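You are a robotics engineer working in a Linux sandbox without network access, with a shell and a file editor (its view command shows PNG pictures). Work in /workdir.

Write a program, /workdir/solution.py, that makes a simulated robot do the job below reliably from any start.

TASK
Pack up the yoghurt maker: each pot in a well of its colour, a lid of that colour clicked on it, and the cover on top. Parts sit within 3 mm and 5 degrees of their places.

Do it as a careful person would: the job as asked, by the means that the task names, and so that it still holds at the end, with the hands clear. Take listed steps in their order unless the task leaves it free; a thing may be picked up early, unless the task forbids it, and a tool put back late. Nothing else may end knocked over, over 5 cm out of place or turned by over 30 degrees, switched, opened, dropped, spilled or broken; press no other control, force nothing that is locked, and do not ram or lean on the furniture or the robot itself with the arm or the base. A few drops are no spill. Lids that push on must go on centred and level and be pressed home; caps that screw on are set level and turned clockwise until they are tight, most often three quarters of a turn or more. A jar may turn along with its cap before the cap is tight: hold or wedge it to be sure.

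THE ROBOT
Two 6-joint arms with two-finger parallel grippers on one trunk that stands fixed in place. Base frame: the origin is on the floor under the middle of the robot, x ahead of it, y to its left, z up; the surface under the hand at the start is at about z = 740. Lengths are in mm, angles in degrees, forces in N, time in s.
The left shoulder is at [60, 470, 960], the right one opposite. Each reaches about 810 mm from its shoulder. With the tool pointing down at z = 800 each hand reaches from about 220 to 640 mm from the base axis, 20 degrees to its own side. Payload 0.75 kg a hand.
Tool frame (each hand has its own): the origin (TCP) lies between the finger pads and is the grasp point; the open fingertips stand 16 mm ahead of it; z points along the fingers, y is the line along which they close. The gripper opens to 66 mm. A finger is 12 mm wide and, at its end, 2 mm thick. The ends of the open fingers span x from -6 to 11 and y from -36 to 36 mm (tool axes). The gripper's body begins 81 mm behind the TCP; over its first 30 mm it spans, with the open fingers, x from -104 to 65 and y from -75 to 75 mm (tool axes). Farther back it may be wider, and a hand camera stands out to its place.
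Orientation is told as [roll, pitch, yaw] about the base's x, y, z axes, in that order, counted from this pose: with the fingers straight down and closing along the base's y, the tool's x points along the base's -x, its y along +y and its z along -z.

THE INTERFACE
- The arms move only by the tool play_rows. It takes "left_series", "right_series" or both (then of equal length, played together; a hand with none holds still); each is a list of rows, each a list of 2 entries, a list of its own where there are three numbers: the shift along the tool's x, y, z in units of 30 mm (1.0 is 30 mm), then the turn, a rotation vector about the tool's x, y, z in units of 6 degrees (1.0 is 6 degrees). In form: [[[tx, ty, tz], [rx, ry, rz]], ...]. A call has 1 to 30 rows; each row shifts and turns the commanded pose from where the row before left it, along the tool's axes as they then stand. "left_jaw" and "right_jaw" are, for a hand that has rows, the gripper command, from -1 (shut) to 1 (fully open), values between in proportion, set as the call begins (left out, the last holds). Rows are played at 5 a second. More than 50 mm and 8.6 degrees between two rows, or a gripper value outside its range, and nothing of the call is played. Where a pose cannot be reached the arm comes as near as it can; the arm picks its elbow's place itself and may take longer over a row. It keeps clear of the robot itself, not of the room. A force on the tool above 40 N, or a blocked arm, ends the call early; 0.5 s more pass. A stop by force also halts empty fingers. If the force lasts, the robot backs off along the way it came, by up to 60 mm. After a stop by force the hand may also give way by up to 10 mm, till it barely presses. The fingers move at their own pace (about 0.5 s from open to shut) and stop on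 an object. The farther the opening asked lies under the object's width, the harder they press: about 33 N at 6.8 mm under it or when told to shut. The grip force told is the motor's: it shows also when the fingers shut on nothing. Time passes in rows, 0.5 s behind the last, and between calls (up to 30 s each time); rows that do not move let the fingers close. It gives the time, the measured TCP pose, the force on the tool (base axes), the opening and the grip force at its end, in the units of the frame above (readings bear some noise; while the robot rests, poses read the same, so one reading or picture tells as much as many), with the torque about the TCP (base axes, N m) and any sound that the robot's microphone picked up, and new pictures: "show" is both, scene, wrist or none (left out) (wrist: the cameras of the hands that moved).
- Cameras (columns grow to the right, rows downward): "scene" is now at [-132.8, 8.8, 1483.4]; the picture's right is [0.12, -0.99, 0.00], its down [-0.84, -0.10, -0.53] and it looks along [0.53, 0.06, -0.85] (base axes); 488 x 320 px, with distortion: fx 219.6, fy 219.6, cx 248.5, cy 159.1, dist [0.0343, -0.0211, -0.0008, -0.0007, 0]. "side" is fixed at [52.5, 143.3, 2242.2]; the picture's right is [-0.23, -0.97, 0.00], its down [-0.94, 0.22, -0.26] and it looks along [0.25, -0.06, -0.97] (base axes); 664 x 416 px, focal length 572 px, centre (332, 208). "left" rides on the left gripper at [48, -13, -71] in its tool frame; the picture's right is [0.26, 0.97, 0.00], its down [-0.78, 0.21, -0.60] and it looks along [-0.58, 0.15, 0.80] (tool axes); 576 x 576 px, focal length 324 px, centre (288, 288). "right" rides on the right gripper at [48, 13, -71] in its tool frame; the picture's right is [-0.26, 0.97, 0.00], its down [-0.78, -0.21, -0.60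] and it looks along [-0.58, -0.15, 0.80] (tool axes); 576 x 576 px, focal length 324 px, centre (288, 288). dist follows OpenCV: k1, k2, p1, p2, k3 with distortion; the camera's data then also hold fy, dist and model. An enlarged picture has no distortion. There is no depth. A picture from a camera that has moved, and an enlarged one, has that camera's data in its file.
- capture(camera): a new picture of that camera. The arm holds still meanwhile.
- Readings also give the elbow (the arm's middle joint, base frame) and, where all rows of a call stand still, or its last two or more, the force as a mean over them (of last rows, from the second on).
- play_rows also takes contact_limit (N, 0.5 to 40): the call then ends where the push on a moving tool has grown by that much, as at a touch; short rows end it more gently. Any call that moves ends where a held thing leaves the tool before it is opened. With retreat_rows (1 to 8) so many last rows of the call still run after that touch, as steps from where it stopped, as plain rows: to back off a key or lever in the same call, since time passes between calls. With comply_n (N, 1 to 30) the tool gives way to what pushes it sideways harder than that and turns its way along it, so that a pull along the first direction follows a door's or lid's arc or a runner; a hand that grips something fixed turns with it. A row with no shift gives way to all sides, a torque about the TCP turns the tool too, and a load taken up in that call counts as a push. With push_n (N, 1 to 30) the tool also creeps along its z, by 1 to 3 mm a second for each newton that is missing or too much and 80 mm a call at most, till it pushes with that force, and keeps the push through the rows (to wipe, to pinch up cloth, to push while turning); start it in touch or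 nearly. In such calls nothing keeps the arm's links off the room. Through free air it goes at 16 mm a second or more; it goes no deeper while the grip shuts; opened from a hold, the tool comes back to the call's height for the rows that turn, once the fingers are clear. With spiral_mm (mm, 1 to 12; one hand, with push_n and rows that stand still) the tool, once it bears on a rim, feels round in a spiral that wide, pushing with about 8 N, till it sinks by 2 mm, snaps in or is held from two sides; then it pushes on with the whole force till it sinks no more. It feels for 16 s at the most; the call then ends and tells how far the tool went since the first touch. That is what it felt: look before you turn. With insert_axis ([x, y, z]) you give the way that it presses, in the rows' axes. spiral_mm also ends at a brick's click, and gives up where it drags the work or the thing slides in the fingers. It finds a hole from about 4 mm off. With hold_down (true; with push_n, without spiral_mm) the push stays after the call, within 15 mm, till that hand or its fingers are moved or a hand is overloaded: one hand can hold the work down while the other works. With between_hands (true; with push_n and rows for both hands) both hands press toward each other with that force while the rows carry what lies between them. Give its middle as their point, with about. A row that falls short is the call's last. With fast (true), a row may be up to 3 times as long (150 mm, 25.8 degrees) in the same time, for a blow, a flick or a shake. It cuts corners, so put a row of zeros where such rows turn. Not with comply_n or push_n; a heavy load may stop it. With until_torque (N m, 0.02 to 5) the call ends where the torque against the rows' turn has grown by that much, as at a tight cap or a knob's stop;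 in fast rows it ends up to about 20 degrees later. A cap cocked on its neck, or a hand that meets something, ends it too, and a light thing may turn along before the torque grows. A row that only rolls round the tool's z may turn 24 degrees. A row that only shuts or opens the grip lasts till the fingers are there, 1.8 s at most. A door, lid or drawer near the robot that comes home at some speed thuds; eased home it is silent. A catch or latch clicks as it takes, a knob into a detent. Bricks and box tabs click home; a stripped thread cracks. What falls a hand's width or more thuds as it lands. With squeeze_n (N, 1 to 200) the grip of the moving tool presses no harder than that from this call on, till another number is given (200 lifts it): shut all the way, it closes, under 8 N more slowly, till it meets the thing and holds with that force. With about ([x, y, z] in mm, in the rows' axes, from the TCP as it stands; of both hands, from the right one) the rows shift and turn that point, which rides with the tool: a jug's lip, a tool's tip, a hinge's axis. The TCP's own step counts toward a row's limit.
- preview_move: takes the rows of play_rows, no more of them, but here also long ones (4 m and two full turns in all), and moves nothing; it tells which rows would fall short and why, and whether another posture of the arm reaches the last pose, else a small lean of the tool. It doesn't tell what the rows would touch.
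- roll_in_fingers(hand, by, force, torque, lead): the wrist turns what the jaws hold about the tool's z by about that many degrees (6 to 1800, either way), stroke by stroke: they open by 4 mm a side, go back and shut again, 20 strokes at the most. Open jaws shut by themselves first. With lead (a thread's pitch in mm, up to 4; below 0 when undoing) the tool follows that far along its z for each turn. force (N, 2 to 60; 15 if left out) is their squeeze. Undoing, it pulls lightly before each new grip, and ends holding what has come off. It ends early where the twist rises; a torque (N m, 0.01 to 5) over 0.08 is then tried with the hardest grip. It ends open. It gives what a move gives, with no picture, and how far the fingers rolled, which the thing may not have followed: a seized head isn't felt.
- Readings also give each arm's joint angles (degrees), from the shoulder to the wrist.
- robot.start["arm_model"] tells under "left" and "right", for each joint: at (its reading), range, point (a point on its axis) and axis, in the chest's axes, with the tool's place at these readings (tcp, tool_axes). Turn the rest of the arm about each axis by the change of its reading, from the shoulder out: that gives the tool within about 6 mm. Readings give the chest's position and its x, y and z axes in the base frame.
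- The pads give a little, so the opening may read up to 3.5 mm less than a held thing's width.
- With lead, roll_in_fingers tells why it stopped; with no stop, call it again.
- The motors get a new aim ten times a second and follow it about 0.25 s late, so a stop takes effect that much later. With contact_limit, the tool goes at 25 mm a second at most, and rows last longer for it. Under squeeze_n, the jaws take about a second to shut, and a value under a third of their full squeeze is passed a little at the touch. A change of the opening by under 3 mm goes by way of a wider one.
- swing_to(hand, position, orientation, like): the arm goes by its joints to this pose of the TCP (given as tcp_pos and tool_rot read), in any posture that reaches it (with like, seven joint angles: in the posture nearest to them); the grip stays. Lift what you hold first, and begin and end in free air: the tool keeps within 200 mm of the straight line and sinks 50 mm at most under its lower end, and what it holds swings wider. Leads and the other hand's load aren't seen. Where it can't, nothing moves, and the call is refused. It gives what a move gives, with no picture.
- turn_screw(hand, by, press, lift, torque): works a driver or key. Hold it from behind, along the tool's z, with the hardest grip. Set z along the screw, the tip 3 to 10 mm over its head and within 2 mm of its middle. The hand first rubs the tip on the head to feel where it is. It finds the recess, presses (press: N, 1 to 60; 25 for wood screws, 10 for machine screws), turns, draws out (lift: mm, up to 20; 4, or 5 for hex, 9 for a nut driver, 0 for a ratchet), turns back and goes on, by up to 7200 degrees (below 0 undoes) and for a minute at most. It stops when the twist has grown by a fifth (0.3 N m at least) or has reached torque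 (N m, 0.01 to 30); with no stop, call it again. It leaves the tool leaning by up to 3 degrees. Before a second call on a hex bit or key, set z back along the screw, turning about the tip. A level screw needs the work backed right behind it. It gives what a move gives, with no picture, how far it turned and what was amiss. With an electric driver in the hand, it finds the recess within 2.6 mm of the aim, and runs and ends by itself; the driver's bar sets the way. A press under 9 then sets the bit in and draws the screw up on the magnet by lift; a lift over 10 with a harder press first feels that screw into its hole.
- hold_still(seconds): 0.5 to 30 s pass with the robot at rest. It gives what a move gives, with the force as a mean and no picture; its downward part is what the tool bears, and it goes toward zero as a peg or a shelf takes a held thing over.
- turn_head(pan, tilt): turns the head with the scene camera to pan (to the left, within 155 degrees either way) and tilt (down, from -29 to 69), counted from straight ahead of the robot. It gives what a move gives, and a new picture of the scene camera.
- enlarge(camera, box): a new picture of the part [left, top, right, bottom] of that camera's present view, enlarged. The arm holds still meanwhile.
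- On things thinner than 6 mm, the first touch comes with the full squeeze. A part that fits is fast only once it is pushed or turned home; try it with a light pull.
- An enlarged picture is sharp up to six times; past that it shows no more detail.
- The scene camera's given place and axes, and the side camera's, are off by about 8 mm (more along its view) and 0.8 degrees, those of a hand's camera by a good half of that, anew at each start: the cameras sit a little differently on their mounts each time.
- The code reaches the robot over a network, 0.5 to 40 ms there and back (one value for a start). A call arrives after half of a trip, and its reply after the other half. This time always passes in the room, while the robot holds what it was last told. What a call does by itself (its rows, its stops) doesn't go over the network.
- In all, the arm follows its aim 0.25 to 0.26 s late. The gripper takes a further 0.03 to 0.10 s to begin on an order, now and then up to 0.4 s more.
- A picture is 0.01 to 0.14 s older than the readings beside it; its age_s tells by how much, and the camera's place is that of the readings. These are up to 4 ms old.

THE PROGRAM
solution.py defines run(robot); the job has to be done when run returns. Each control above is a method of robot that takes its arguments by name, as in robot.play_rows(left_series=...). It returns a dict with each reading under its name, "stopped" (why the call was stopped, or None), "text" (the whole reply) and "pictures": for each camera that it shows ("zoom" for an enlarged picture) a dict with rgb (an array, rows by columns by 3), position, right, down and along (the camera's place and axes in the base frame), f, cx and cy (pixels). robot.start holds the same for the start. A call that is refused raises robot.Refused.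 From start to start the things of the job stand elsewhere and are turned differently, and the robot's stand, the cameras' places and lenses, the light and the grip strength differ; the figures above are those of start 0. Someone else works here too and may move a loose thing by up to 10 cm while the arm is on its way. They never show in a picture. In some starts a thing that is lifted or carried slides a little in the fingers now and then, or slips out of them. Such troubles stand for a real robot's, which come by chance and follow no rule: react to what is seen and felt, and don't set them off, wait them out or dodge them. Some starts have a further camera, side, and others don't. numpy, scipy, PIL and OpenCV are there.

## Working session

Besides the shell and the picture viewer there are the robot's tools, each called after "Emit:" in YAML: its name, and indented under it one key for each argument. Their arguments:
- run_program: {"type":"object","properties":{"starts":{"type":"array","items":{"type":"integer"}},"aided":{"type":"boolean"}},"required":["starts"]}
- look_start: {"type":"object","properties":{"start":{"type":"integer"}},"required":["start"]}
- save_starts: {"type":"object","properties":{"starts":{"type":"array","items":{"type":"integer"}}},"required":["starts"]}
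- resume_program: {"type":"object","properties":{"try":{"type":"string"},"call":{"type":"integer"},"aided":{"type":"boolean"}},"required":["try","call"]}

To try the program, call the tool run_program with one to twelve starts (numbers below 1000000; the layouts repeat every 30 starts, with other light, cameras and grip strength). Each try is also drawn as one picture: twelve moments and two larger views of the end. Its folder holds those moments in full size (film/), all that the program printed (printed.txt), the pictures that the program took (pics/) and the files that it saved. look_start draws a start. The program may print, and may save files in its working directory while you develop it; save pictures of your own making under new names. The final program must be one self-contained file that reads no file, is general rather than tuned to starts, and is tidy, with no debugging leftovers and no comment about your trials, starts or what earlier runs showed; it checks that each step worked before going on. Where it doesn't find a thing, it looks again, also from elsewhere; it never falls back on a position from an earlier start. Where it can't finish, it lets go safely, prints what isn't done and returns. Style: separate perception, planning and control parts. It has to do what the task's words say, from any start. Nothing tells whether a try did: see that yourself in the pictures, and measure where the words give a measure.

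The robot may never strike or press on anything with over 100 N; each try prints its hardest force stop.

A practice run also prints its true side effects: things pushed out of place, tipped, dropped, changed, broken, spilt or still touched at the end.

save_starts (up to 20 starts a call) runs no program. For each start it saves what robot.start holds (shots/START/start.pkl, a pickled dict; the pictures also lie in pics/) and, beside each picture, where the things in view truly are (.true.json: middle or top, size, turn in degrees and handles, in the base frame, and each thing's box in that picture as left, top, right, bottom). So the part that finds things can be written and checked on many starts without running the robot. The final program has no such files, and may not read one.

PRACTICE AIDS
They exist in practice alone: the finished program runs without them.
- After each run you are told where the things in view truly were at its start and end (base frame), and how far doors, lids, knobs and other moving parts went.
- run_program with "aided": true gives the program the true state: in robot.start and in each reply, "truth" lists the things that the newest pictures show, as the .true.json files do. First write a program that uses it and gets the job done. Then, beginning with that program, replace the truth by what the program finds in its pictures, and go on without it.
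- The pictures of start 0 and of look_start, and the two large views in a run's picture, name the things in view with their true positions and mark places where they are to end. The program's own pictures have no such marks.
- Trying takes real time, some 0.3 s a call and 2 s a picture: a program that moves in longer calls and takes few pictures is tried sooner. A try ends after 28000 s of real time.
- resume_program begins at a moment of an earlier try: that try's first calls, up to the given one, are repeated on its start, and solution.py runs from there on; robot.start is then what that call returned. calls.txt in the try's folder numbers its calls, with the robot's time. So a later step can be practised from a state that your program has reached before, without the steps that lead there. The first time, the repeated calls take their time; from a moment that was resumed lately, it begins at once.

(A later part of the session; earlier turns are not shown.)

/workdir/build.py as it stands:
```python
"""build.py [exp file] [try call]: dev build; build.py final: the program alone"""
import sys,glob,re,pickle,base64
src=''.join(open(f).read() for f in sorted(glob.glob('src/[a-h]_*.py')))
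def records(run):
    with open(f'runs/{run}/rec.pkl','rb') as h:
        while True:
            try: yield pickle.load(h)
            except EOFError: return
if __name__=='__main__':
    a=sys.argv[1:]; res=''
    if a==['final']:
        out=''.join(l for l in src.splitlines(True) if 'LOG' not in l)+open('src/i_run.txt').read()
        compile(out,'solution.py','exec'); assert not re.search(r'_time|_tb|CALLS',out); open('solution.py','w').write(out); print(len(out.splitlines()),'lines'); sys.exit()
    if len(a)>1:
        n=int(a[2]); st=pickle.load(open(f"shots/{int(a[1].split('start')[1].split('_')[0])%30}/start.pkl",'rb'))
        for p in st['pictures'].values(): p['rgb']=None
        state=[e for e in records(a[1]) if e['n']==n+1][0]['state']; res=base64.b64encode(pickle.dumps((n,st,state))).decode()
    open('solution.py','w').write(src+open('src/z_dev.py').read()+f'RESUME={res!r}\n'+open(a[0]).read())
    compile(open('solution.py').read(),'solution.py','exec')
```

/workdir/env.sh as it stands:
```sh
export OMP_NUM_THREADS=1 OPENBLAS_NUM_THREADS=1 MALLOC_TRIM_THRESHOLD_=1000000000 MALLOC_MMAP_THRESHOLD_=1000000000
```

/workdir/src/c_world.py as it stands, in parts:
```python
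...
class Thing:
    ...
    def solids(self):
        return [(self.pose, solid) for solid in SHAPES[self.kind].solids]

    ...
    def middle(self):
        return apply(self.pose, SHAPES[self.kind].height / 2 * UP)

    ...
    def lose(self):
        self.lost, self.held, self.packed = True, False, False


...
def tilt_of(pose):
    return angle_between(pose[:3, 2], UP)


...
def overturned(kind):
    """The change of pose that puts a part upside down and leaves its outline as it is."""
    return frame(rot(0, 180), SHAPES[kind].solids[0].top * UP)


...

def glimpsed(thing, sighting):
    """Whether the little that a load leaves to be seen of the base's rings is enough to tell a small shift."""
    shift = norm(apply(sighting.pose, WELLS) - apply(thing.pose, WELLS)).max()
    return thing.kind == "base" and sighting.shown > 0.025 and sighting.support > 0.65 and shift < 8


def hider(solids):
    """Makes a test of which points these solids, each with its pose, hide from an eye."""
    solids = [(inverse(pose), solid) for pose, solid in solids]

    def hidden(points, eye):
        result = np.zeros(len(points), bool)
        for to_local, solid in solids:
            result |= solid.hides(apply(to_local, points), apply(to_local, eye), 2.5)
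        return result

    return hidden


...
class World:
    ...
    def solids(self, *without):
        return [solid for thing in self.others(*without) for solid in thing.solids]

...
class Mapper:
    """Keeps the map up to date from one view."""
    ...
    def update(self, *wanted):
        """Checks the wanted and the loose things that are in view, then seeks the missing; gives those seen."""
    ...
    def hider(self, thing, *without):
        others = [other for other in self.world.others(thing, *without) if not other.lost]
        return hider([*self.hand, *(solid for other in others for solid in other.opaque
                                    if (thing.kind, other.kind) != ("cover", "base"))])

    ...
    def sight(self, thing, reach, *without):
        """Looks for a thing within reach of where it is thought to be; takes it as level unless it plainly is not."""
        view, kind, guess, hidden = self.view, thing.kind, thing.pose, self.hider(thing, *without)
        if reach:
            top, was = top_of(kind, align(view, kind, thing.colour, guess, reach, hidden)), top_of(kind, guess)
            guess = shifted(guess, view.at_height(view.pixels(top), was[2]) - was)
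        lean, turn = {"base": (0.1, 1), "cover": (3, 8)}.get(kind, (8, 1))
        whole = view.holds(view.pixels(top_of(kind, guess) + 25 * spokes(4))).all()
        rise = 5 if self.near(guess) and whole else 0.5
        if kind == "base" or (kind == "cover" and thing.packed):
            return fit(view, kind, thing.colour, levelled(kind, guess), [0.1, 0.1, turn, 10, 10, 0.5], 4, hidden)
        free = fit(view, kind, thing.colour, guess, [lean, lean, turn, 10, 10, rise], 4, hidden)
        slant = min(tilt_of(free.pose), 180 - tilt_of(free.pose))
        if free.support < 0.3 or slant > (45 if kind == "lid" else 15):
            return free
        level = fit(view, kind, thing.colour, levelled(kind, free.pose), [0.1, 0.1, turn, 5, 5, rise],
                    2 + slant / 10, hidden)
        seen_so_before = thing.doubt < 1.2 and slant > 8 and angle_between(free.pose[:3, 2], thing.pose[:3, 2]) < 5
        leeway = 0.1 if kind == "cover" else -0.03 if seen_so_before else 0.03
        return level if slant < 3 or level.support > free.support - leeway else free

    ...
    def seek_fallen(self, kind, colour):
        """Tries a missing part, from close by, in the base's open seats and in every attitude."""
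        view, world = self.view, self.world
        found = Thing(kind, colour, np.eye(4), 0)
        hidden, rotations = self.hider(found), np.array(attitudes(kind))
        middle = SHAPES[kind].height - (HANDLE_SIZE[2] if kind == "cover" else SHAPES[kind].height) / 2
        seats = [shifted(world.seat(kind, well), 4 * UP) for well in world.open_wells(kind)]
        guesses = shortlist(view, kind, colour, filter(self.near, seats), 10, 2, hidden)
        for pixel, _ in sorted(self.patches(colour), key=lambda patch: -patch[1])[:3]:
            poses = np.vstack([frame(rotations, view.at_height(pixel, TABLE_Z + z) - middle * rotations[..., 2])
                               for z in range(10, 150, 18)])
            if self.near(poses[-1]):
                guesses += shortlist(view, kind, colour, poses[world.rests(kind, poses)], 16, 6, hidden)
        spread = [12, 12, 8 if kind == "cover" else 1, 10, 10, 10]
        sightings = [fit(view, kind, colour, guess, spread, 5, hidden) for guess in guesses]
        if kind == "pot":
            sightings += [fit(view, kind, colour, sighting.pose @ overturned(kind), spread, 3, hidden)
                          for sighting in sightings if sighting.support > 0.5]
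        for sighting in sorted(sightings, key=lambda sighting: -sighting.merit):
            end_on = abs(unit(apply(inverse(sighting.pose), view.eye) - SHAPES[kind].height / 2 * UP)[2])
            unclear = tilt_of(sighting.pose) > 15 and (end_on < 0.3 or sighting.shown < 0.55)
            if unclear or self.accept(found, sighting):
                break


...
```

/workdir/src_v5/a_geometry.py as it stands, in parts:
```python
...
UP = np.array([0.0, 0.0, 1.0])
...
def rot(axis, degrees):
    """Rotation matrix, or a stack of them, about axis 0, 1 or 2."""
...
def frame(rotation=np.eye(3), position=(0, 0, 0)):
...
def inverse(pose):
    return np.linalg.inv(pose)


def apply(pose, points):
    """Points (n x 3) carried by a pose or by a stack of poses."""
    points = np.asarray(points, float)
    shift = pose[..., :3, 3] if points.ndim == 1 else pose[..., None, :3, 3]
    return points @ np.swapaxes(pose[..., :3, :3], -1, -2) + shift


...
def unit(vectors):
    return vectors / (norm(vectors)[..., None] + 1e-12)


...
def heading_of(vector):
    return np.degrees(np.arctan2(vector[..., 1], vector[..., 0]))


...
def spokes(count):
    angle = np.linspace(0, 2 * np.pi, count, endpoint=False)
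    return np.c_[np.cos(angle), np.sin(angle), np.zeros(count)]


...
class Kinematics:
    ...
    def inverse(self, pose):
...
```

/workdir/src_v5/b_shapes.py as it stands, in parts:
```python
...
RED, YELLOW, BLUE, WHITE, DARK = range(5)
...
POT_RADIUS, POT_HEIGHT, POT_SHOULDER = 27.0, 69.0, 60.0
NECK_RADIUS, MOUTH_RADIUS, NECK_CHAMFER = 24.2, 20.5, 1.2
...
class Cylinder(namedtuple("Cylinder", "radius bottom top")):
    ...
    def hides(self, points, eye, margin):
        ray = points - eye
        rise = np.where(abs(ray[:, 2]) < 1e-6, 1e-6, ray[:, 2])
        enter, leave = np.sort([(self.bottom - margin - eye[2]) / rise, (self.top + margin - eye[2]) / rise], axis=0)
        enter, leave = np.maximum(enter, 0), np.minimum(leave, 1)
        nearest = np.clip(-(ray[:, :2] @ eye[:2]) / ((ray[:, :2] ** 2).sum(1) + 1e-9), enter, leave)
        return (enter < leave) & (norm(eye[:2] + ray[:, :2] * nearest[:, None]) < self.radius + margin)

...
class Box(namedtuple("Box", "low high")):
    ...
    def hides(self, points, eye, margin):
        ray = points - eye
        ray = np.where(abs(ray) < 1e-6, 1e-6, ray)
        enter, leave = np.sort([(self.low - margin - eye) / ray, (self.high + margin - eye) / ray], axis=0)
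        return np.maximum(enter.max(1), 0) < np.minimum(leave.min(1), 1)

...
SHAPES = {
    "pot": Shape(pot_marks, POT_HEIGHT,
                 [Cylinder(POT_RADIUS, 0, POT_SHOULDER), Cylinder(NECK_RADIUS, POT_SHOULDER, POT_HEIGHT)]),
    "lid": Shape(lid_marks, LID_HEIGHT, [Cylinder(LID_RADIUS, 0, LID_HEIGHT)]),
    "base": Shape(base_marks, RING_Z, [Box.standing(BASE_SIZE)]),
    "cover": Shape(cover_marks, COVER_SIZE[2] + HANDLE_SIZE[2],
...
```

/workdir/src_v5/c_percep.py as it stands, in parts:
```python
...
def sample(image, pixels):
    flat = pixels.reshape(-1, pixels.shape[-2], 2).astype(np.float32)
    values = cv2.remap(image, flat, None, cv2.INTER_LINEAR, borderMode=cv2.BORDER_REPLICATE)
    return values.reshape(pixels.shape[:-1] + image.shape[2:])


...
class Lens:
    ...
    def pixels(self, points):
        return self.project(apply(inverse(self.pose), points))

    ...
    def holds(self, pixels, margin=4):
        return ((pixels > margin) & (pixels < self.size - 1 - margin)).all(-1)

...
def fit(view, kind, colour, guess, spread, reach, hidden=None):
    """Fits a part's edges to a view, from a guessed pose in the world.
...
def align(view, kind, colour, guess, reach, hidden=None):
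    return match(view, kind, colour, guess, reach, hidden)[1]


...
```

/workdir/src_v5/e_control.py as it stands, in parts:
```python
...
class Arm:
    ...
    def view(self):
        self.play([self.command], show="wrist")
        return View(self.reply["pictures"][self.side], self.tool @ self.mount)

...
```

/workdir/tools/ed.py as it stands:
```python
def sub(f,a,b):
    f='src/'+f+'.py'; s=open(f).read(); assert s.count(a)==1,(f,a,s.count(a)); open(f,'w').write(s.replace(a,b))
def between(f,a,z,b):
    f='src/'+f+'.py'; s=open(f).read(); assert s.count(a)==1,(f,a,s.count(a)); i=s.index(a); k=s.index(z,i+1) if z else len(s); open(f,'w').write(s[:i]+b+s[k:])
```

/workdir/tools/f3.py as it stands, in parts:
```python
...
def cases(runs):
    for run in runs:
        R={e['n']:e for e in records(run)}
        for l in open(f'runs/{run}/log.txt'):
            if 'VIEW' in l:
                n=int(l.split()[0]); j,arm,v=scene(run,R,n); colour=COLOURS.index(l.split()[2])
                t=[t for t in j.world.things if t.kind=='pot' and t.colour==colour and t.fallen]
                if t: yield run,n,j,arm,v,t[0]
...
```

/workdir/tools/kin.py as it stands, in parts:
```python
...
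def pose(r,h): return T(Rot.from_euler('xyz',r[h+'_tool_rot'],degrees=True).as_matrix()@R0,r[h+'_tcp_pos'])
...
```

View /workdir/views/a.png

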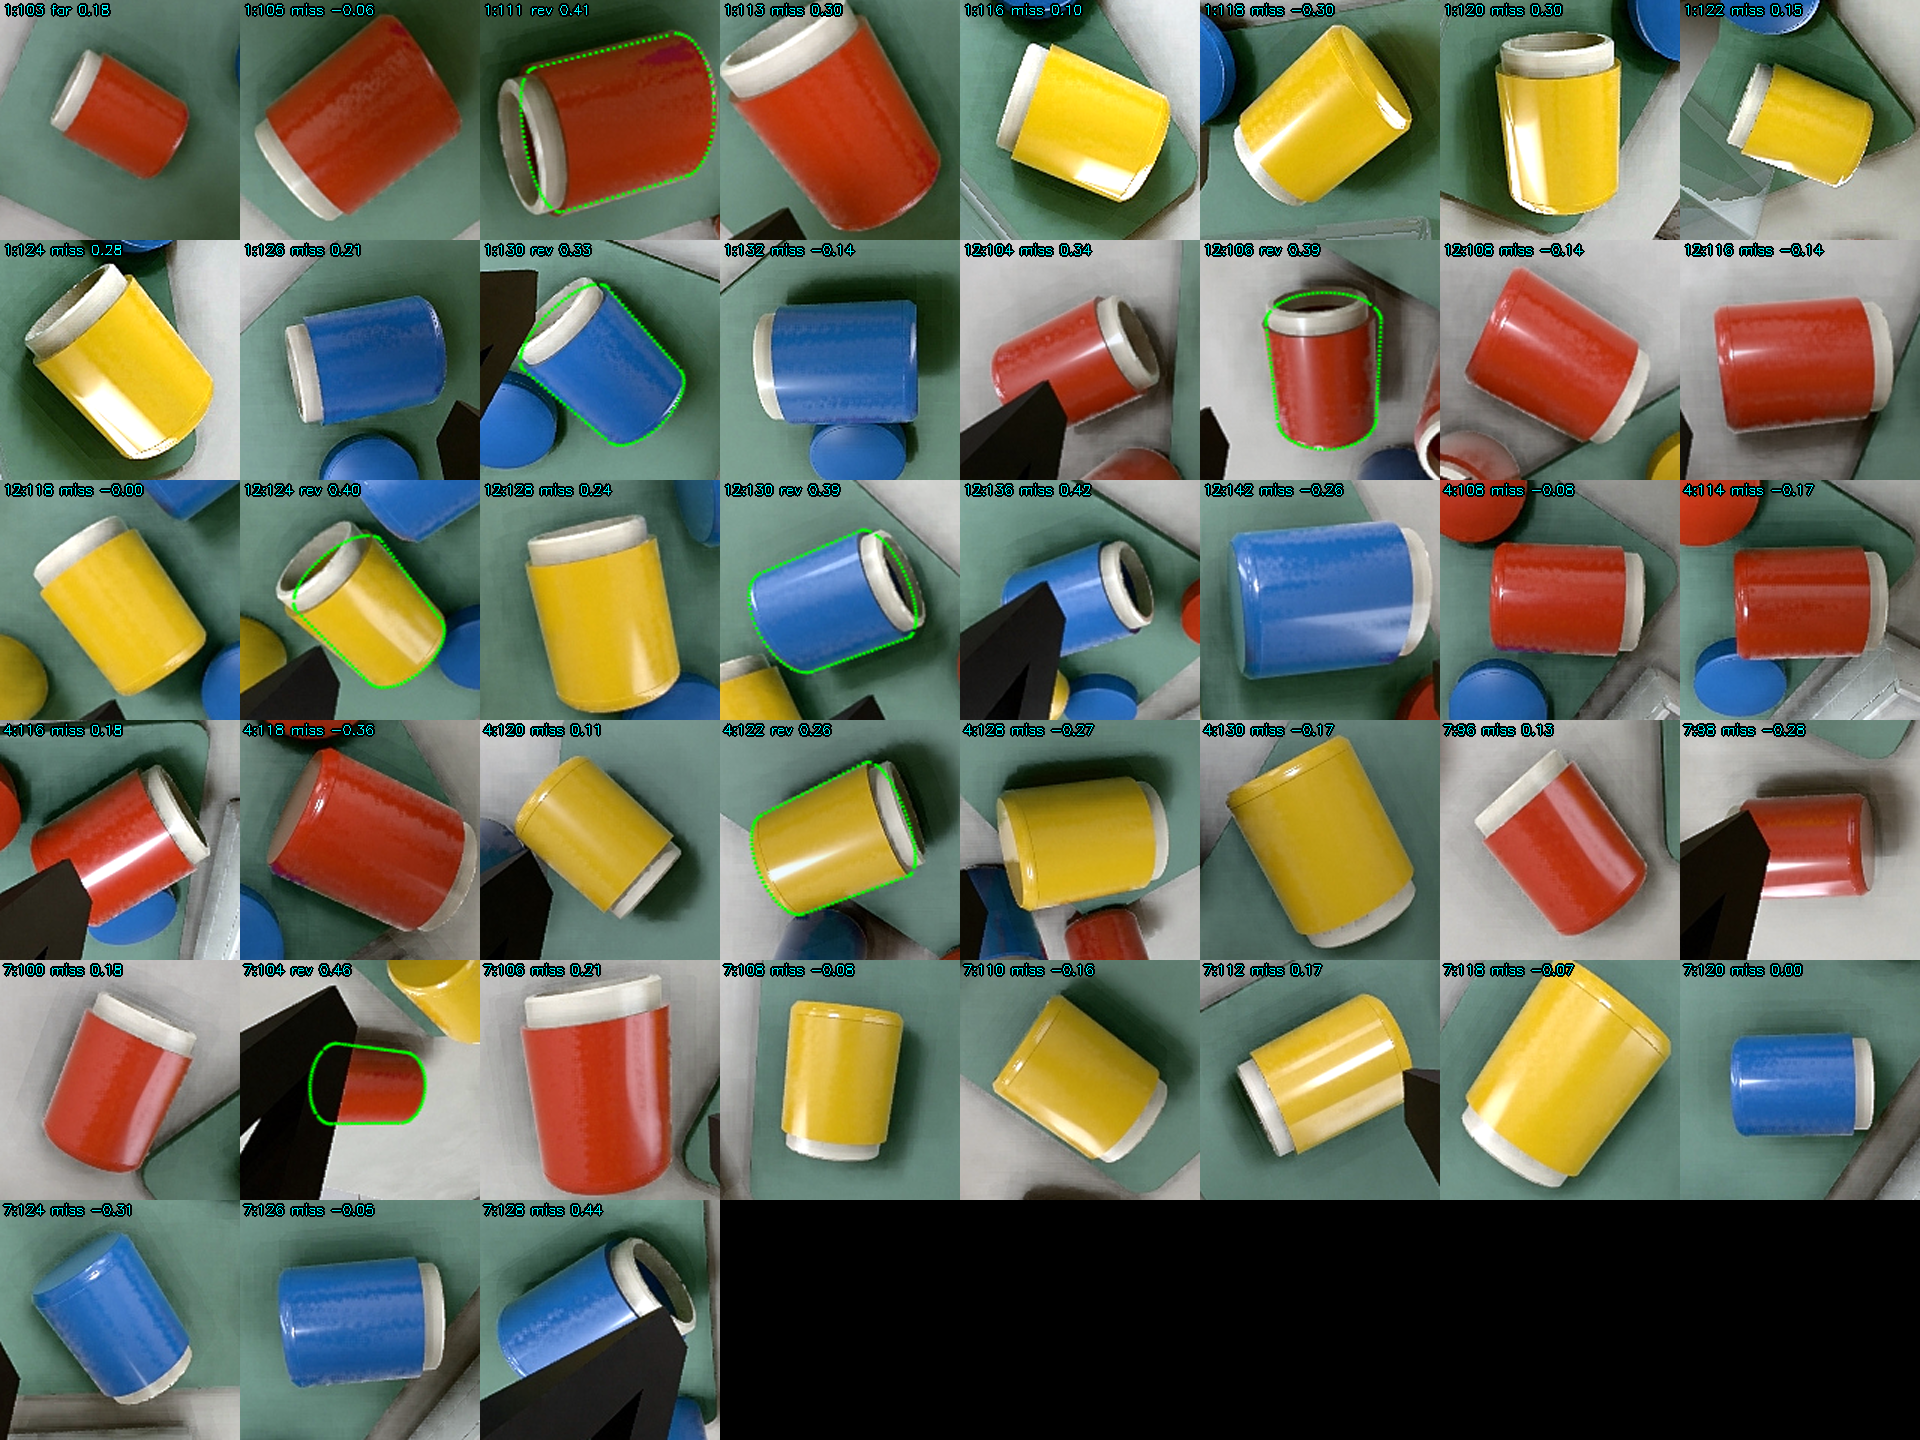

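```bash
cd /workdir && . ./env.sh && cat > tools/f4.py <<'EOF'
"""f4.py: neck evidence for right and reversed fits"""
exec(open('tools/f3.py').read().split("if __name__=='__main__':\n    runs")[0])
spread=[12,12,1,10,10,10]
def parts(view,colour,pose,hidden):
    eye=apply(inverse(pose),view.eye)
    radial=spokes(48); radial=radial[(radial*unit(eye*[1,1,0])).sum(1)>0.5]
    body=Cylinder(POT_RADIUS,0,POT_SHOULDER)
    def ring(r,z): return radial*r+z*UP
    neck,past,foot=ring(NECK_RADIUS,66),ring(NECK_RADIUS,75),ring(POT_RADIUS,4)
    def ok(p): 
        q=apply(pose,p); return view.holds(view.pixels(q))&~hidden(q,view.eye)
    def at(im,p): return sample(im,view.pixels(apply(pose,p)))
    s=ok(neck)&ok(past)&~body.hides(neck,eye,0.5)
    f=ok(foot)
    out={'n':s.sum()}
    if s.sum()>3:
        a,b=np.log(at(view.image,neck)[s]+.05),np.log(at(view.image,past)[s]+.05)
        out['contrast']=np.median(abs(a-b).max(1)); out['signed']=np.median(at(view.maps[WHITE],neck)[s]-at(view.maps[WHITE],past)[s])*1.8; out['tint']=at(view.maps[colour],neck)[s].mean(); out['pale']=np.median(at(view.maps[WHITE],neck)[s])*1.8
    if f.sum()>3: out['foot']=at(view.maps[colour],foot)[f].mean()
    return out
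def best_fit(v,c,guess,hid):
    return max((fit(v,'pot',c,g,spread,4,hid) for g in (guess,align(v,'pot',c,guess,14,hid))),key=lambda s:s.merit)
if __name__=='__main__':
    rows=[]
    for run,n,j,arm,v,t in cases([f[5:] for f in sorted(glob.glob('runs/042_*'))]):
        hid=Mapper(j.world,v,.004,arm.solids).hider(t); end=unit(v.eye-t.middle)@t.pose[:3,2]
        a=best_fit(v,t.colour,t.pose,hid); b=best_fit(v,t.colour,a.pose@overturned('pot'),hid); a2=best_fit(v,t.colour,b.pose@overturned('pot'),hid)
        def fmt(s): p=parts(v,t.colour,s.pose,hid); return 'su%.2f n%2d c%5.2f s%5.2f t%4.2f p%5.2f f%4.2f'%(s.support,p['n'],*[p.get(k,np.nan) for k in('contrast','signed','tint','pale','foot')])
        rows.append((end,'%2s:%3d %5.2f sh%.1f %s (%.2f) | %s'%(run[9:],n,end,a.shown,fmt(a),a2.support,fmt(b))))
    for r in sorted(rows): print(r[1])
EOF
time python tools/f4.py
```

```text
 7:116 -0.72 sh1.0 su0.97 n 4 c 0.14 s-0.06 t0.04 p-0.14 f0.97 (0.97) | su0.24 n16 c 0.23 s-0.19 t1.00 p-2.45 f0.79
 7:114 -0.58 sh0.9 su1.00 n14 c 0.12 s 0.09 t0.00 p 0.01 f0.95 (1.00) | su0.30 n15 c 0.25 s 0.21 t0.99 p-2.02 f0.99
 1:128 -0.57 sh0.6 su0.99 n11 c 0.49 s 0.43 t0.00 p 0.14 f0.94 (0.99) | su0.13 n16 c 0.34 s 0.35 t1.00 p-2.30 f0.57
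 1:134 -0.43 sh0.8 su0.73 n16 c 0.39 s 0.28 t0.00 p-0.16 f0.77 (0.72) | su0.28 n16 c 0.81 s 0.19 t0.89 p-1.66 f0.67
12:134 -0.40 sh0.8 su0.76 n 7 c 0.15 s 0.10 t0.00 p-0.02 f0.85 (0.77) | su0.22 n16 c 0.55 s-0.28 t0.64 p-1.43 f0.70
 4:112 -0.40 sh0.6 su0.93 n10 c 0.13 s-0.12 t0.00 p-0.37 f0.93 (0.92) | su0.24 n16 c 0.55 s 0.23 t0.69 p-1.09 f0.90
 7:130 -0.37 sh0.6 su0.85 n 1 c  nan s  nan t nan p  nan f0.91 (0.85) | su0.43 n16 c 0.43 s-0.45 t0.52 p-1.33 f0.86
 4:118 -0.36 sh0.9 su0.71 n16 c 0.08 s-0.07 t0.00 p-0.46 f0.91 (0.69) | su0.74 n16 c 0.32 s-0.23 t0.00 p-1.07 f0.94
 4:124 -0.34 sh1.0 su0.92 n16 c 0.77 s 0.67 t0.00 p-0.31 f0.98 (0.92) | su0.73 n16 c 0.42 s-0.20 t0.34 p-0.75 f0.98
 4:126 -0.34 sh0.8 su0.88 n16 c 0.52 s 0.46 t0.00 p-0.12 f0.96 (0.88) | su0.65 n16 c 0.40 s-0.08 t0.39 p-0.72 f0.98
 7:124 -0.31 sh1.0 su0.90 n16 c 0.65 s 0.65 t0.00 p-0.08 f0.88 (0.89) | su0.58 n16 c 0.41 s-0.41 t0.16 p-1.16 f0.87
12:120 -0.31 sh0.9 su0.92 n16 c 0.58 s 0.52 t0.00 p 0.04 f1.00 (0.92) | su0.51 n16 c 1.46 s 0.62 t0.68 p-1.58 f0.90
 1:118 -0.30 sh0.8 su0.93 n15 c 0.71 s 0.64 t0.00 p 0.07 f0.80 (0.93) | su0.41 n16 c 1.24 s 0.22 t0.93 p-1.80 f0.88
 7: 98 -0.28 sh0.4 su0.79 n 0 c  nan s  nan t nan p  nan f0.91 (0.82) | su0.16 n16 c 0.30 s-0.31 t0.06 p-1.06 f nan
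 4:128 -0.27 sh0.8 su0.85 n16 c 0.55 s 0.47 t0.00 p-0.07 f0.91 (0.85) | su0.63 n 7 c 0.58 s-0.59 t0.00 p-0.78 f0.99
12:142 -0.26 sh1.0 su0.70 n13 c 0.13 s 0.09 t0.00 p 0.00 f0.84 (0.70) | su0.62 n16 c 0.25 s-0.26 t0.00 p-1.02 f0.61
 4:114 -0.17 sh1.0 su0.83 n16 c 0.65 s 0.67 t0.00 p-0.37 f0.99 (0.81) | su0.69 n16 c 0.18 s-0.18 t0.00 p-0.79 f0.98
 4:130 -0.17 sh1.0 su0.97 n16 c 0.83 s 0.76 t0.00 p-0.20 f0.87 (0.97) | su0.84 n16 c 0.15 s-0.14 t0.00 p-0.59 f1.00
 7:110 -0.16 sh0.9 su0.91 n16 c 0.60 s 0.50 t0.00 p-0.13 f0.75 (0.91) | su0.80 n16 c 0.09 s-0.08 t0.00 p-0.66 f0.85
12:116 -0.14 sh0.9 su0.82 n16 c 0.61 s 0.53 t0.00 p-0.12 f0.87 (0.80) | su0.70 n 8 c 0.04 s-0.04 t0.00 p-0.11 f0.97
12:108 -0.14 sh1.0 su0.81 n16 c 0.69 s 0.60 t0.00 p 0.02 f0.89 (0.79) | su0.65 n16 c 0.04 s-0.04 t0.00 p-0.23 f0.98
 1:132 -0.14 sh0.8 su0.85 n16 c 0.53 s 0.46 t0.00 p 0.03 f0.99 (0.85) | su0.68 n16 c 0.37 s-0.40 t0.00 p-1.90 f0.76
 4:108 -0.08 sh1.0 su0.86 n16 c 0.85 s 0.77 t0.00 p-0.19 f0.90 (0.87) | su0.81 n16 c 0.11 s-0.11 t0.00 p-0.72 f0.98
 7:108 -0.08 sh1.0 su0.91 n16 c 0.72 s 0.67 t0.00 p 0.04 f0.82 (0.91) | su0.86 n16 c 0.08 s-0.08 t0.00 p-0.66 f0.87
 7:118 -0.07 sh1.0 su0.96 n16 c 0.76 s 0.70 t0.00 p 0.13 f0.82 (0.96) | su0.84 n16 c 0.07 s-0.08 t0.00 p-0.62 f0.89
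 1:105 -0.06 sh1.0 su0.81 n16 c 0.55 s 0.45 t0.00 p-0.07 f1.00 (0.87) | su0.81 n16 c 0.48 s-0.50 t0.00 p-2.01 f0.97
 7:126 -0.05 sh1.0 su0.83 n16 c 1.10 s 1.14 t0.00 p-0.13 f0.88 (0.82) | su0.78 n16 c 0.08 s-0.09 t0.00 p-0.74 f0.96
12:118 -0.00 sh0.9 su0.95 n16 c 0.70 s 0.64 t0.00 p 0.15 f0.89 (0.95) | su1.00 n16 c 0.55 s-0.52 t0.00 p-1.97 f1.00
 7:120  0.00 sh1.0 su0.93 n16 c 1.41 s 1.42 t0.00 p-0.05 f0.90 (0.93) | su0.93 n16 c 0.11 s-0.11 t0.00 p-0.72 f0.95
 1:116  0.10 sh1.0 su0.88 n16 c 0.87 s 0.81 t0.01 p 0.14 f0.62 (0.88) | su0.69 n16 c 0.53 s-0.50 t0.00 p-1.28 f1.00
 4:120  0.11 sh0.8 su0.87 n16 c 1.69 s 1.67 t0.00 p-0.07 f0.85 (0.87) | su0.87 n16 c 0.10 s-0.09 t0.00 p-0.16 f1.00
 7: 96  0.13 sh1.0 su0.75 n16 c 0.23 s 0.19 t0.00 p 0.08 f0.98 (0.87) | su0.88 n16 c 0.31 s-0.32 t0.00 p-0.49 f0.85
 1:122  0.15 sh1.0 su0.78 n16 c 0.94 s 0.88 t0.00 p 0.06 f0.94 (0.79) | su0.72 n16 c 0.31 s-0.35 t0.00 p-1.46 f1.00
 7:112  0.17 sh0.9 su0.91 n16 c 1.52 s 1.55 t0.00 p 0.09 f0.97 (0.92) | su0.73 n 9 c 0.06 s-0.06 t0.00 p-0.71 f0.82
 1:103  0.18 sh1.0 su0.78 n16 c 0.85 s 0.78 t0.00 p-0.05 f0.99 (0.77) | su0.79 n16 c 0.34 s-0.30 t0.00 p-1.34 f1.00
 7:100  0.18 sh1.0 su0.90 n16 c 0.37 s 0.33 t0.00 p 0.11 f0.91 (0.90) | su0.80 n16 c 0.19 s-0.19 t0.00 p-0.38 f0.79
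 4:116  0.18 sh0.7 su0.94 n16 c 2.21 s 2.22 t0.00 p 0.13 f nan (0.92) | su0.90 n 0 c  nan s  nan t nan p  nan f0.87
 7:106  0.21 sh1.0 su0.76 n16 c 0.31 s 0.28 t0.00 p 0.11 f0.99 (0.80) | su0.82 n16 c 0.14 s-0.14 t0.00 p-0.28 f0.82
 1:126  0.21 sh1.0 su0.75 n16 c 0.69 s 0.61 t0.00 p-0.01 f0.90 (0.73) | su0.68 n12 c 0.49 s-0.46 t0.00 p-1.68 f0.98
12:128  0.24 sh1.0 su0.78 n16 c 1.00 s 0.93 t0.00 p 0.05 f0.82 (0.79) | su0.77 n16 c 0.30 s-0.29 t0.00 p-1.81 f1.00
 4:122  0.26 sh1.0 su0.78 n16 c 2.42 s 2.53 t0.00 p-0.04 f0.89 (0.79) | su0.82 n16 c 0.06 s-0.06 t0.00 p-0.05 f0.95
 1:124  0.28 sh0.9 su0.47 n16 c 1.36 s 1.13 t0.01 p 0.00 f0.60 (0.70) | su0.71 n16 c 0.41 s-0.28 t0.00 p-0.65 f1.00
 1:113  0.30 sh1.0 su0.32 n16 c 0.73 s 0.65 t0.00 p 0.08 f0.99 (0.30) | su0.69 n16 c 0.06 s-0.06 t0.00 p-1.45 f1.00
 1:120  0.30 sh1.0 su0.51 n16 c 0.88 s 0.73 t0.01 p 0.00 f0.68 (0.51) | su0.68 n16 c 0.45 s-0.34 t0.00 p-0.71 f0.99
 1:130  0.33 sh0.6 su0.39 n 8 c 0.25 s 0.25 t0.00 p 0.05 f0.85 (0.38) | su0.73 n16 c 0.13 s-0.10 t0.00 p-0.74 f0.97
12:104  0.34 sh0.8 su0.64 n16 c 1.29 s 1.30 t0.00 p-0.04 f nan (0.64) | su0.54 n 2 c  nan s  nan t nan p  nan f0.86
12:106  0.39 sh0.9 su0.67 n16 c 1.30 s 1.19 t0.00 p-0.11 f0.69 (0.65) | su0.73 n16 c 0.04 s-0.03 t0.00 p-0.16 f0.87
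12:130  0.39 sh1.0 su0.67 n16 c 1.18 s 1.20 t0.00 p 0.08 f0.69 (0.69) | su0.77 n16 c 0.05 s-0.03 t0.00 p-0.65 f0.81
12:124  0.40 sh0.9 su0.57 n16 c 0.58 s 0.57 t0.00 p 0.07 f0.85 (0.57) | su0.79 n16 c 0.11 s-0.02 t0.00 p-0.75 f0.90
 1:111  0.41 sh0.9 su0.60 n16 c 0.60 s 0.60 t0.00 p-0.38 f1.00 (0.61) | su0.73 n16 c 0.06 s-0.05 t0.00 p-0.68 f1.00
12:136  0.42 sh1.0 su0.57 n16 c 1.47 s 1.56 t0.00 p 0.11 f nan (0.57) | su0.62 n 0 c  nan s  nan t nan p  nan f0.74
 1:109  0.42 sh1.0 su0.94 n16 c 0.87 s 0.91 t0.00 p-0.42 f0.89 (0.94) | su0.87 n16 c 0.11 s-0.05 t0.00 p-0.95 f1.00
 1:136  0.44 sh1.0 su0.94 n16 c 0.52 s 0.49 t0.00 p-0.15 f0.65 (0.94) | su0.68 n16 c 0.04 s-0.03 t0.00 p-1.22 f0.94
 7:128  0.44 sh0.4 su0.89 n 6 c 1.10 s 1.11 t0.00 p-0.10 f0.95 (0.87) | su0.87 n 1 c  nan s  nan t nan p  nan f1.00
 7:104  0.46 sh0.0 su0.98 n 0 c  nan s  nan t nan p  nan f0.93 (1.00) | su1.00 n16 c 0.02 s-0.00 t0.00 p-0.01 f nan
 1:107  0.48 sh1.0 su0.96 n16 c 1.64 s 1.55 t0.00 p-0.29 f0.71 (0.96) | su0.81 n16 c 0.05 s-0.03 t0.00 p-0.79 f0.98
 4:110  0.48 sh1.0 su0.96 n16 c 2.86 s 2.95 t0.00 p-0.04 f0.84 (0.96) | su0.80 n16 c 0.03 s 0.02 t0.00 p-0.42 f0.85
 7:122  0.48 sh1.0 su0.95 n16 c 1.70 s 1.65 t0.00 p-0.06 f nan (0.95) | su0.68 n 0 c  nan s  nan t nan p  nan f0.85
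 7:102  0.49 sh1.0 su0.94 n16 c 1.97 s 1.71 t0.00 p-0.07 f0.69 (0.94) | su0.92 n16 c 0.02 s-0.00 t0.00 p-0.00 f0.98
12:132  0.50 sh1.0 su0.94 n16 c 1.95 s 1.88 t0.00 p-0.11 f0.38 (0.94) | su0.76 n16 c 0.07 s 0.02 t0.00 p-0.66 f0.82
12:126  0.55 sh0.9 su0.96 n14 c 2.74 s 2.92 t0.00 p-0.02 f0.75 (0.96) | su0.83 n12 c 0.08 s 0.01 t0.00 p-0.65 f0.80
12:122  0.57 sh0.7 su0.98 n12 c 2.69 s 2.85 t0.00 p-0.15 f0.42 (0.98) | su0.51 n 4 c 0.18 s 0.33 t0.00 p-1.73 f0.59
12:139  0.63 sh1.0 su0.92 n16 c 2.41 s 2.33 t0.00 p-0.54 f0.45 (0.92) | su0.62 n12 c 0.63 s 0.57 t0.00 p-1.56 f0.80
12:111  0.82 sh1.0 su0.92 n16 c 0.34 s 0.41 t0.00 p-0.34 f0.25 (0.91) | su0.65 n 0 c  nan s  nan t nan p  nan f0.55
12:113  0.83 sh1.0 su0.88 n16 c 0.41 s 0.40 t0.01 p-0.40 f0.17 (0.91) | su0.69 n 0 c  nan s  nan t nan p  nan f0.41
real	0m30.932s
user	0m30.575s
sys	0m0.488s
```

```bash
cd /workdir && . ./env.sh && python - <<'EOF'
exec(open('tools/ed.py').read())
sub('c_world','''def glimpsed(''','''def neck_shows(view, pot, hidden):
    """From -1 to 1: whether something paler than its surroundings shows where a pot at this pose has its neck."""
    near_side = NECK_RADIUS * spokes(15, 110) @ rot(2, heading_of(apply(inverse(pot), view.eye)) - 55).T
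    bands = np.array([apply(pot, near_side + (POT_HEIGHT + rise) * UP) for rise in (-3, 6)])
    pixels, behind_body = view.pixels(bands), hider([(pot, SHAPES["pot"].solids[0])], 0.5)(bands[0], view.eye)
    shows = view.holds(pixels).all(0) & ~hidden(bands[0], view.eye) & ~hidden(bands[1], view.eye) & ~behind_body
    if shows.sum() < 4:
        return 0
    neck, past = sample(view.maps[WHITE], pixels)[:, shows]
    return np.clip(np.median(neck - np.maximum(past, -0.45)) / 0.15, -1, 1)


def by_its_neck(view, colour, sighting, hidden):
    """A lying pot's outline is much the same either way round, so its neck has to tell the ends apart."""
    guess = sighting.pose @ overturned("pot")
    fits = [sighting, *(fit(view, "pot", colour, start, [12, 12, 1, 10, 10, 10], 4, hidden)
                        for start in (guess, align(view, "pot", colour, guess, 14, hidden)))]
    best = max(fits, key=lambda each: each.support + 0.4 * neck_shows(view, each.pose, hidden) + 0.1 * (each is sighting))
    return best._replace(support=max(each.support for each in fits))


def glimpsed(''')
sub('c_world','''NECK_RADIUS * spokes(15, 110) @ rot(2, heading_of(apply(inverse(pot), view.eye)) - 55).T''','''NECK_RADIUS * rot(2, heading_of(apply(inverse(pot), view.eye)) + np.linspace(-55, 55, 15))[..., 0]''')
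sub('c_world','def hider(solids):','def hider(solids, margin=2.5):')
sub('c_world','apply(to_local, eye), 2.5)','apply(to_local, eye), margin)')
sub('c_world','''        if free.support < 0.3 or slant > (45 if kind == "lid" else 15):''','''        if kind == "pot" and slant > 45:
            return by_its_neck(view, thing.colour, free, hidden)
        if free.support < 0.3 or slant > (45 if kind == "lid" else 15):''')
between('c_world','''        if kind == "pot":
            sightings += [fit(''','''            if unclear or''','''        for sighting in sorted(sightings, key=lambda sighting: -sighting.merit):
            if kind == "pot" and sighting.support > 0.5:
                sighting = by_its_neck(view, colour, sighting, hidden)
            edge_on = kind == "lid" and abs(unit(view.eye - sighting.pose[:3, 3]) @ sighting.pose[:3, 2]) < 0.3
            unclear = tilt_of(sighting.pose) > 15 and (edge_on or sighting.shown < 0.55)
''')
EOF
cat src/a_geometry.py | sed -n 1,110p; cat > tools/f5.py <<'EOF'
exec(open('tools/f3.py').read().split("if __name__=='__main__':\n    runs")[0])
import cProfile,pstats
C=[c for c,_ in zip(cases(['042_start12']),range(3))]
def go():
    for run,n,j,arm,v,t in C:
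        t.pose=frame(position=[*(t.middle[:2]+[300,0]),740]); t.lose(); Mapper(j.world,v,.004,arm.solids).update(); print(t.lost)
cProfile.run('go()','/tmp/p'); pstats.Stats('/tmp/p').sort_stats('cumtime').print_stats(22)
EOF
python tools/f5.py | cut -c1-150 | tail -32
```

```text
"""Packs up the yoghurt maker: pots into wells of their colour, lids clicked on, cover on top.

Parts: geometry, perception, calibration, planning, control, and the job that ties them together.
Lengths are in mm. Poses are 4x4 matrices. Joint angles and planning angles are in degrees.
"""
from collections import namedtuple
from copy import copy
from dataclasses import dataclass

import cv2
import numpy as np
from scipy.ndimage import gaussian_filter1d
from scipy.optimize import least_squares, lsq_linear
from scipy.sparse import csr_matrix
from scipy.sparse.csgraph import dijkstra
from scipy.spatial import ConvexHull, KDTree
from scipy.spatial.transform import Rotation

# ======================================================================================
# Geometry
# ======================================================================================

UP = np.array([0.0, 0.0, 1.0])
FINGERS_DOWN = np.diag([-1.0, 1.0, -1.0])


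def rot(axis, degrees):
    """Rotation matrix, or a stack of them, about axis 0, 1 or 2."""
    angle = np.radians(np.asarray(degrees, float))
    i, j = (axis + 1) % 3, (axis + 2) % 3
    matrix = np.zeros(angle.shape + (3, 3))
    matrix[..., axis, axis] = 1
    matrix[..., i, i] = matrix[..., j, j] = np.cos(angle)
    matrix[..., j, i] = np.sin(angle)
    matrix[..., i, j] = -np.sin(angle)
    return matrix


def frame(rotation=np.eye(3), position=(0, 0, 0)):
    rotation, position = np.asarray(rotation, float), np.asarray(position, float)
    pose = np.zeros(np.broadcast_shapes(rotation.shape[:-2], position.shape[:-1]) + (4, 4))
    pose[..., :3, :3] = rotation
    pose[..., :3, 3] = position
    pose[..., 3, 3] = 1
    return pose


def inverse(pose):
    return np.linalg.inv(pose)


def apply(pose, points):
    """Points (n x 3) carried by a pose or by a stack of poses."""
    points = np.asarray(points, float)
    shift = pose[..., :3, 3] if points.ndim == 1 else pose[..., None, :3, 3]
    return points @ np.swapaxes(pose[..., :3, :3], -1, -2) + shift


def shifted(pose, shift):
    return frame(pose[..., :3, :3], pose[..., :3, 3] + shift)


def swung(pose, rotation, point):
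    """The pose turned about one of its own points."""
    return pose @ frame(rotation, point - rotation @ point)


def twist_to_pose(twist):
    """A twist is a rotation vector in degrees followed by a shift."""
    return frame(cv2.Rodrigues(np.radians(twist[:3]))[0], twist[3:])


def pose_to_twist(pose):
    return np.r_[Rotation.from_matrix(pose[:3, :3]).as_rotvec(degrees=True), pose[:3, 3]]


def norm(vectors):
    return np.linalg.norm(vectors, axis=-1)


def unit(vectors):
    return vectors / (norm(vectors)[..., None] + 1e-12)


def angle_between(a, b):
    return float(np.degrees(np.arccos(np.clip(unit(a) @ unit(b), -1, 1))))


def turn_onto(a, b):
    """The least rotation that takes direction a to direction b."""
    return cv2.Rodrigues(unit(np.cross(a, b)) * np.radians(angle_between(a, b)))[0]


def heading_of(vector):
    return np.degrees(np.arctan2(vector[..., 1], vector[..., 0]))


def grid(*axes):
    return np.stack(np.meshgrid(*axes, indexing="ij"), axis=-1).reshape(-1, len(axes)).astype(float)


def spokes(count):
    angle = np.linspace(0, 2 * np.pi, count, endpoint=False)
    return np.c_[np.cos(angle), np.sin(angle), np.zeros(count)]


def outline(points):
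    """The sides of the points' convex outline on the table, each as its outward normal and offset."""
    return ConvexHull(points[:, :2]).equations

Tue Dec 22 08:33:17 2026    /tmp/p

         3804995 function calls (3804959 primitive calls) in 21.483 seconds

   Ordered by: cumulative time
   List reduced from 320 to 22 due to restriction <22>

   ncalls  tottime  percall  cumtime  percall filename:lineno(function)
        1    0.000    0.000   21.484   21.484 {built-in method builtins.exec}
        1    0.000    0.000   21.484   21.484 <string>:1(<module>)
        1    0.000    0.000   21.484   21.484 /workdir/tools/f5.py:4(go)
        3    0.001    0.000   21.481    7.160 src/c_world.py:295(update)
        3    0.002    0.001   18.870    6.290 src/c_world.py:497(seek_fallen)
     1140    2.895    0.003   17.401    0.015 src/c_percep.py:213(match)
        7    0.018    0.003   16.135    2.305 src/c_percep.py:239(shortlist)
     1403    0.038    0.000    8.240    0.006 src/c_percep.py:158(marks_in_view)
     1508    0.145    0.000    4.810    0.003 src/c_world.py:168(hidden)
   125271    3.829    0.000    3.829    0.000 {method 'reduce' of 'numpy.ufunc' objects}
     3258    1.240    0.000    3.719    0.001 src/c_percep.py:66(holds)
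     4482    1.008    0.000    3.293    0.001 src/c_percep.py:230(<genexpr>)
     1328    0.079    0.000    3.137    0.002 src/b_shapes.py:153(pot_marks)
       42    0.003    0.000    3.128    0.074 src/c_world.py:339(sight)
      102    0.145    0.001    2.813    0.028 src/c_percep.py:168(fit)
    24323    1.365    0.000    2.592    0.000 src/b_shapes.py:33(hides)
     3328    0.010    0.000    2.480    0.001 {method 'all' of 'numpy.ndarray' objects}
     1900    0.303    0.000    2.384    0.001 src/b_shapes.py:121(outline_marks)
     4539    0.043    0.000    2.363    0.001 src/c_percep.py:18(sample)
       19    0.001    0.000    2.128    0.112 src/c_world.py:381(check)
     4539    1.865    0.000    1.865    0.000 {remap}
```

```bash
cd /workdir && . ./env.sh && time python tools/f3.py
```

```text
start1 103 far end 0.18 shown 1.00 dist 312 7.9s [114. 129.   8.] tilt 19
start1 118 miss end -0.30 shown 0.84 dist 243 5.7s  
start1 120 bad end 0.30 shown 0.98 dist 234 10.1s [ 3.  1. 13.] tilt 77
start1 130 rev end 0.33 shown 0.58 dist 249 14.8s [4. 6. 1.] tilt 95
start12 104 bad end 0.34 shown 0.81 dist 260 9.1s [15. -6. -5.] tilt 93
start4 116 bad end 0.18 shown 0.73 dist 248 12.3s [-14.  -9.  18.] tilt 37
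start7 98 miss end -0.28 shown 0.42 dist 269 3.6s  
start7 104 rev end 0.46 shown 0.02 dist 353 6.8s [16.  0. -3.] tilt 94
start7 128 miss end 0.44 shown 0.41 dist 253 5.3s  
{'far': 1, 'ok': 56, 'miss': 3, 'bad': 3, 'rev': 2}
real	9m14.412s
user	9m28.348s
sys	0m11.666s
```

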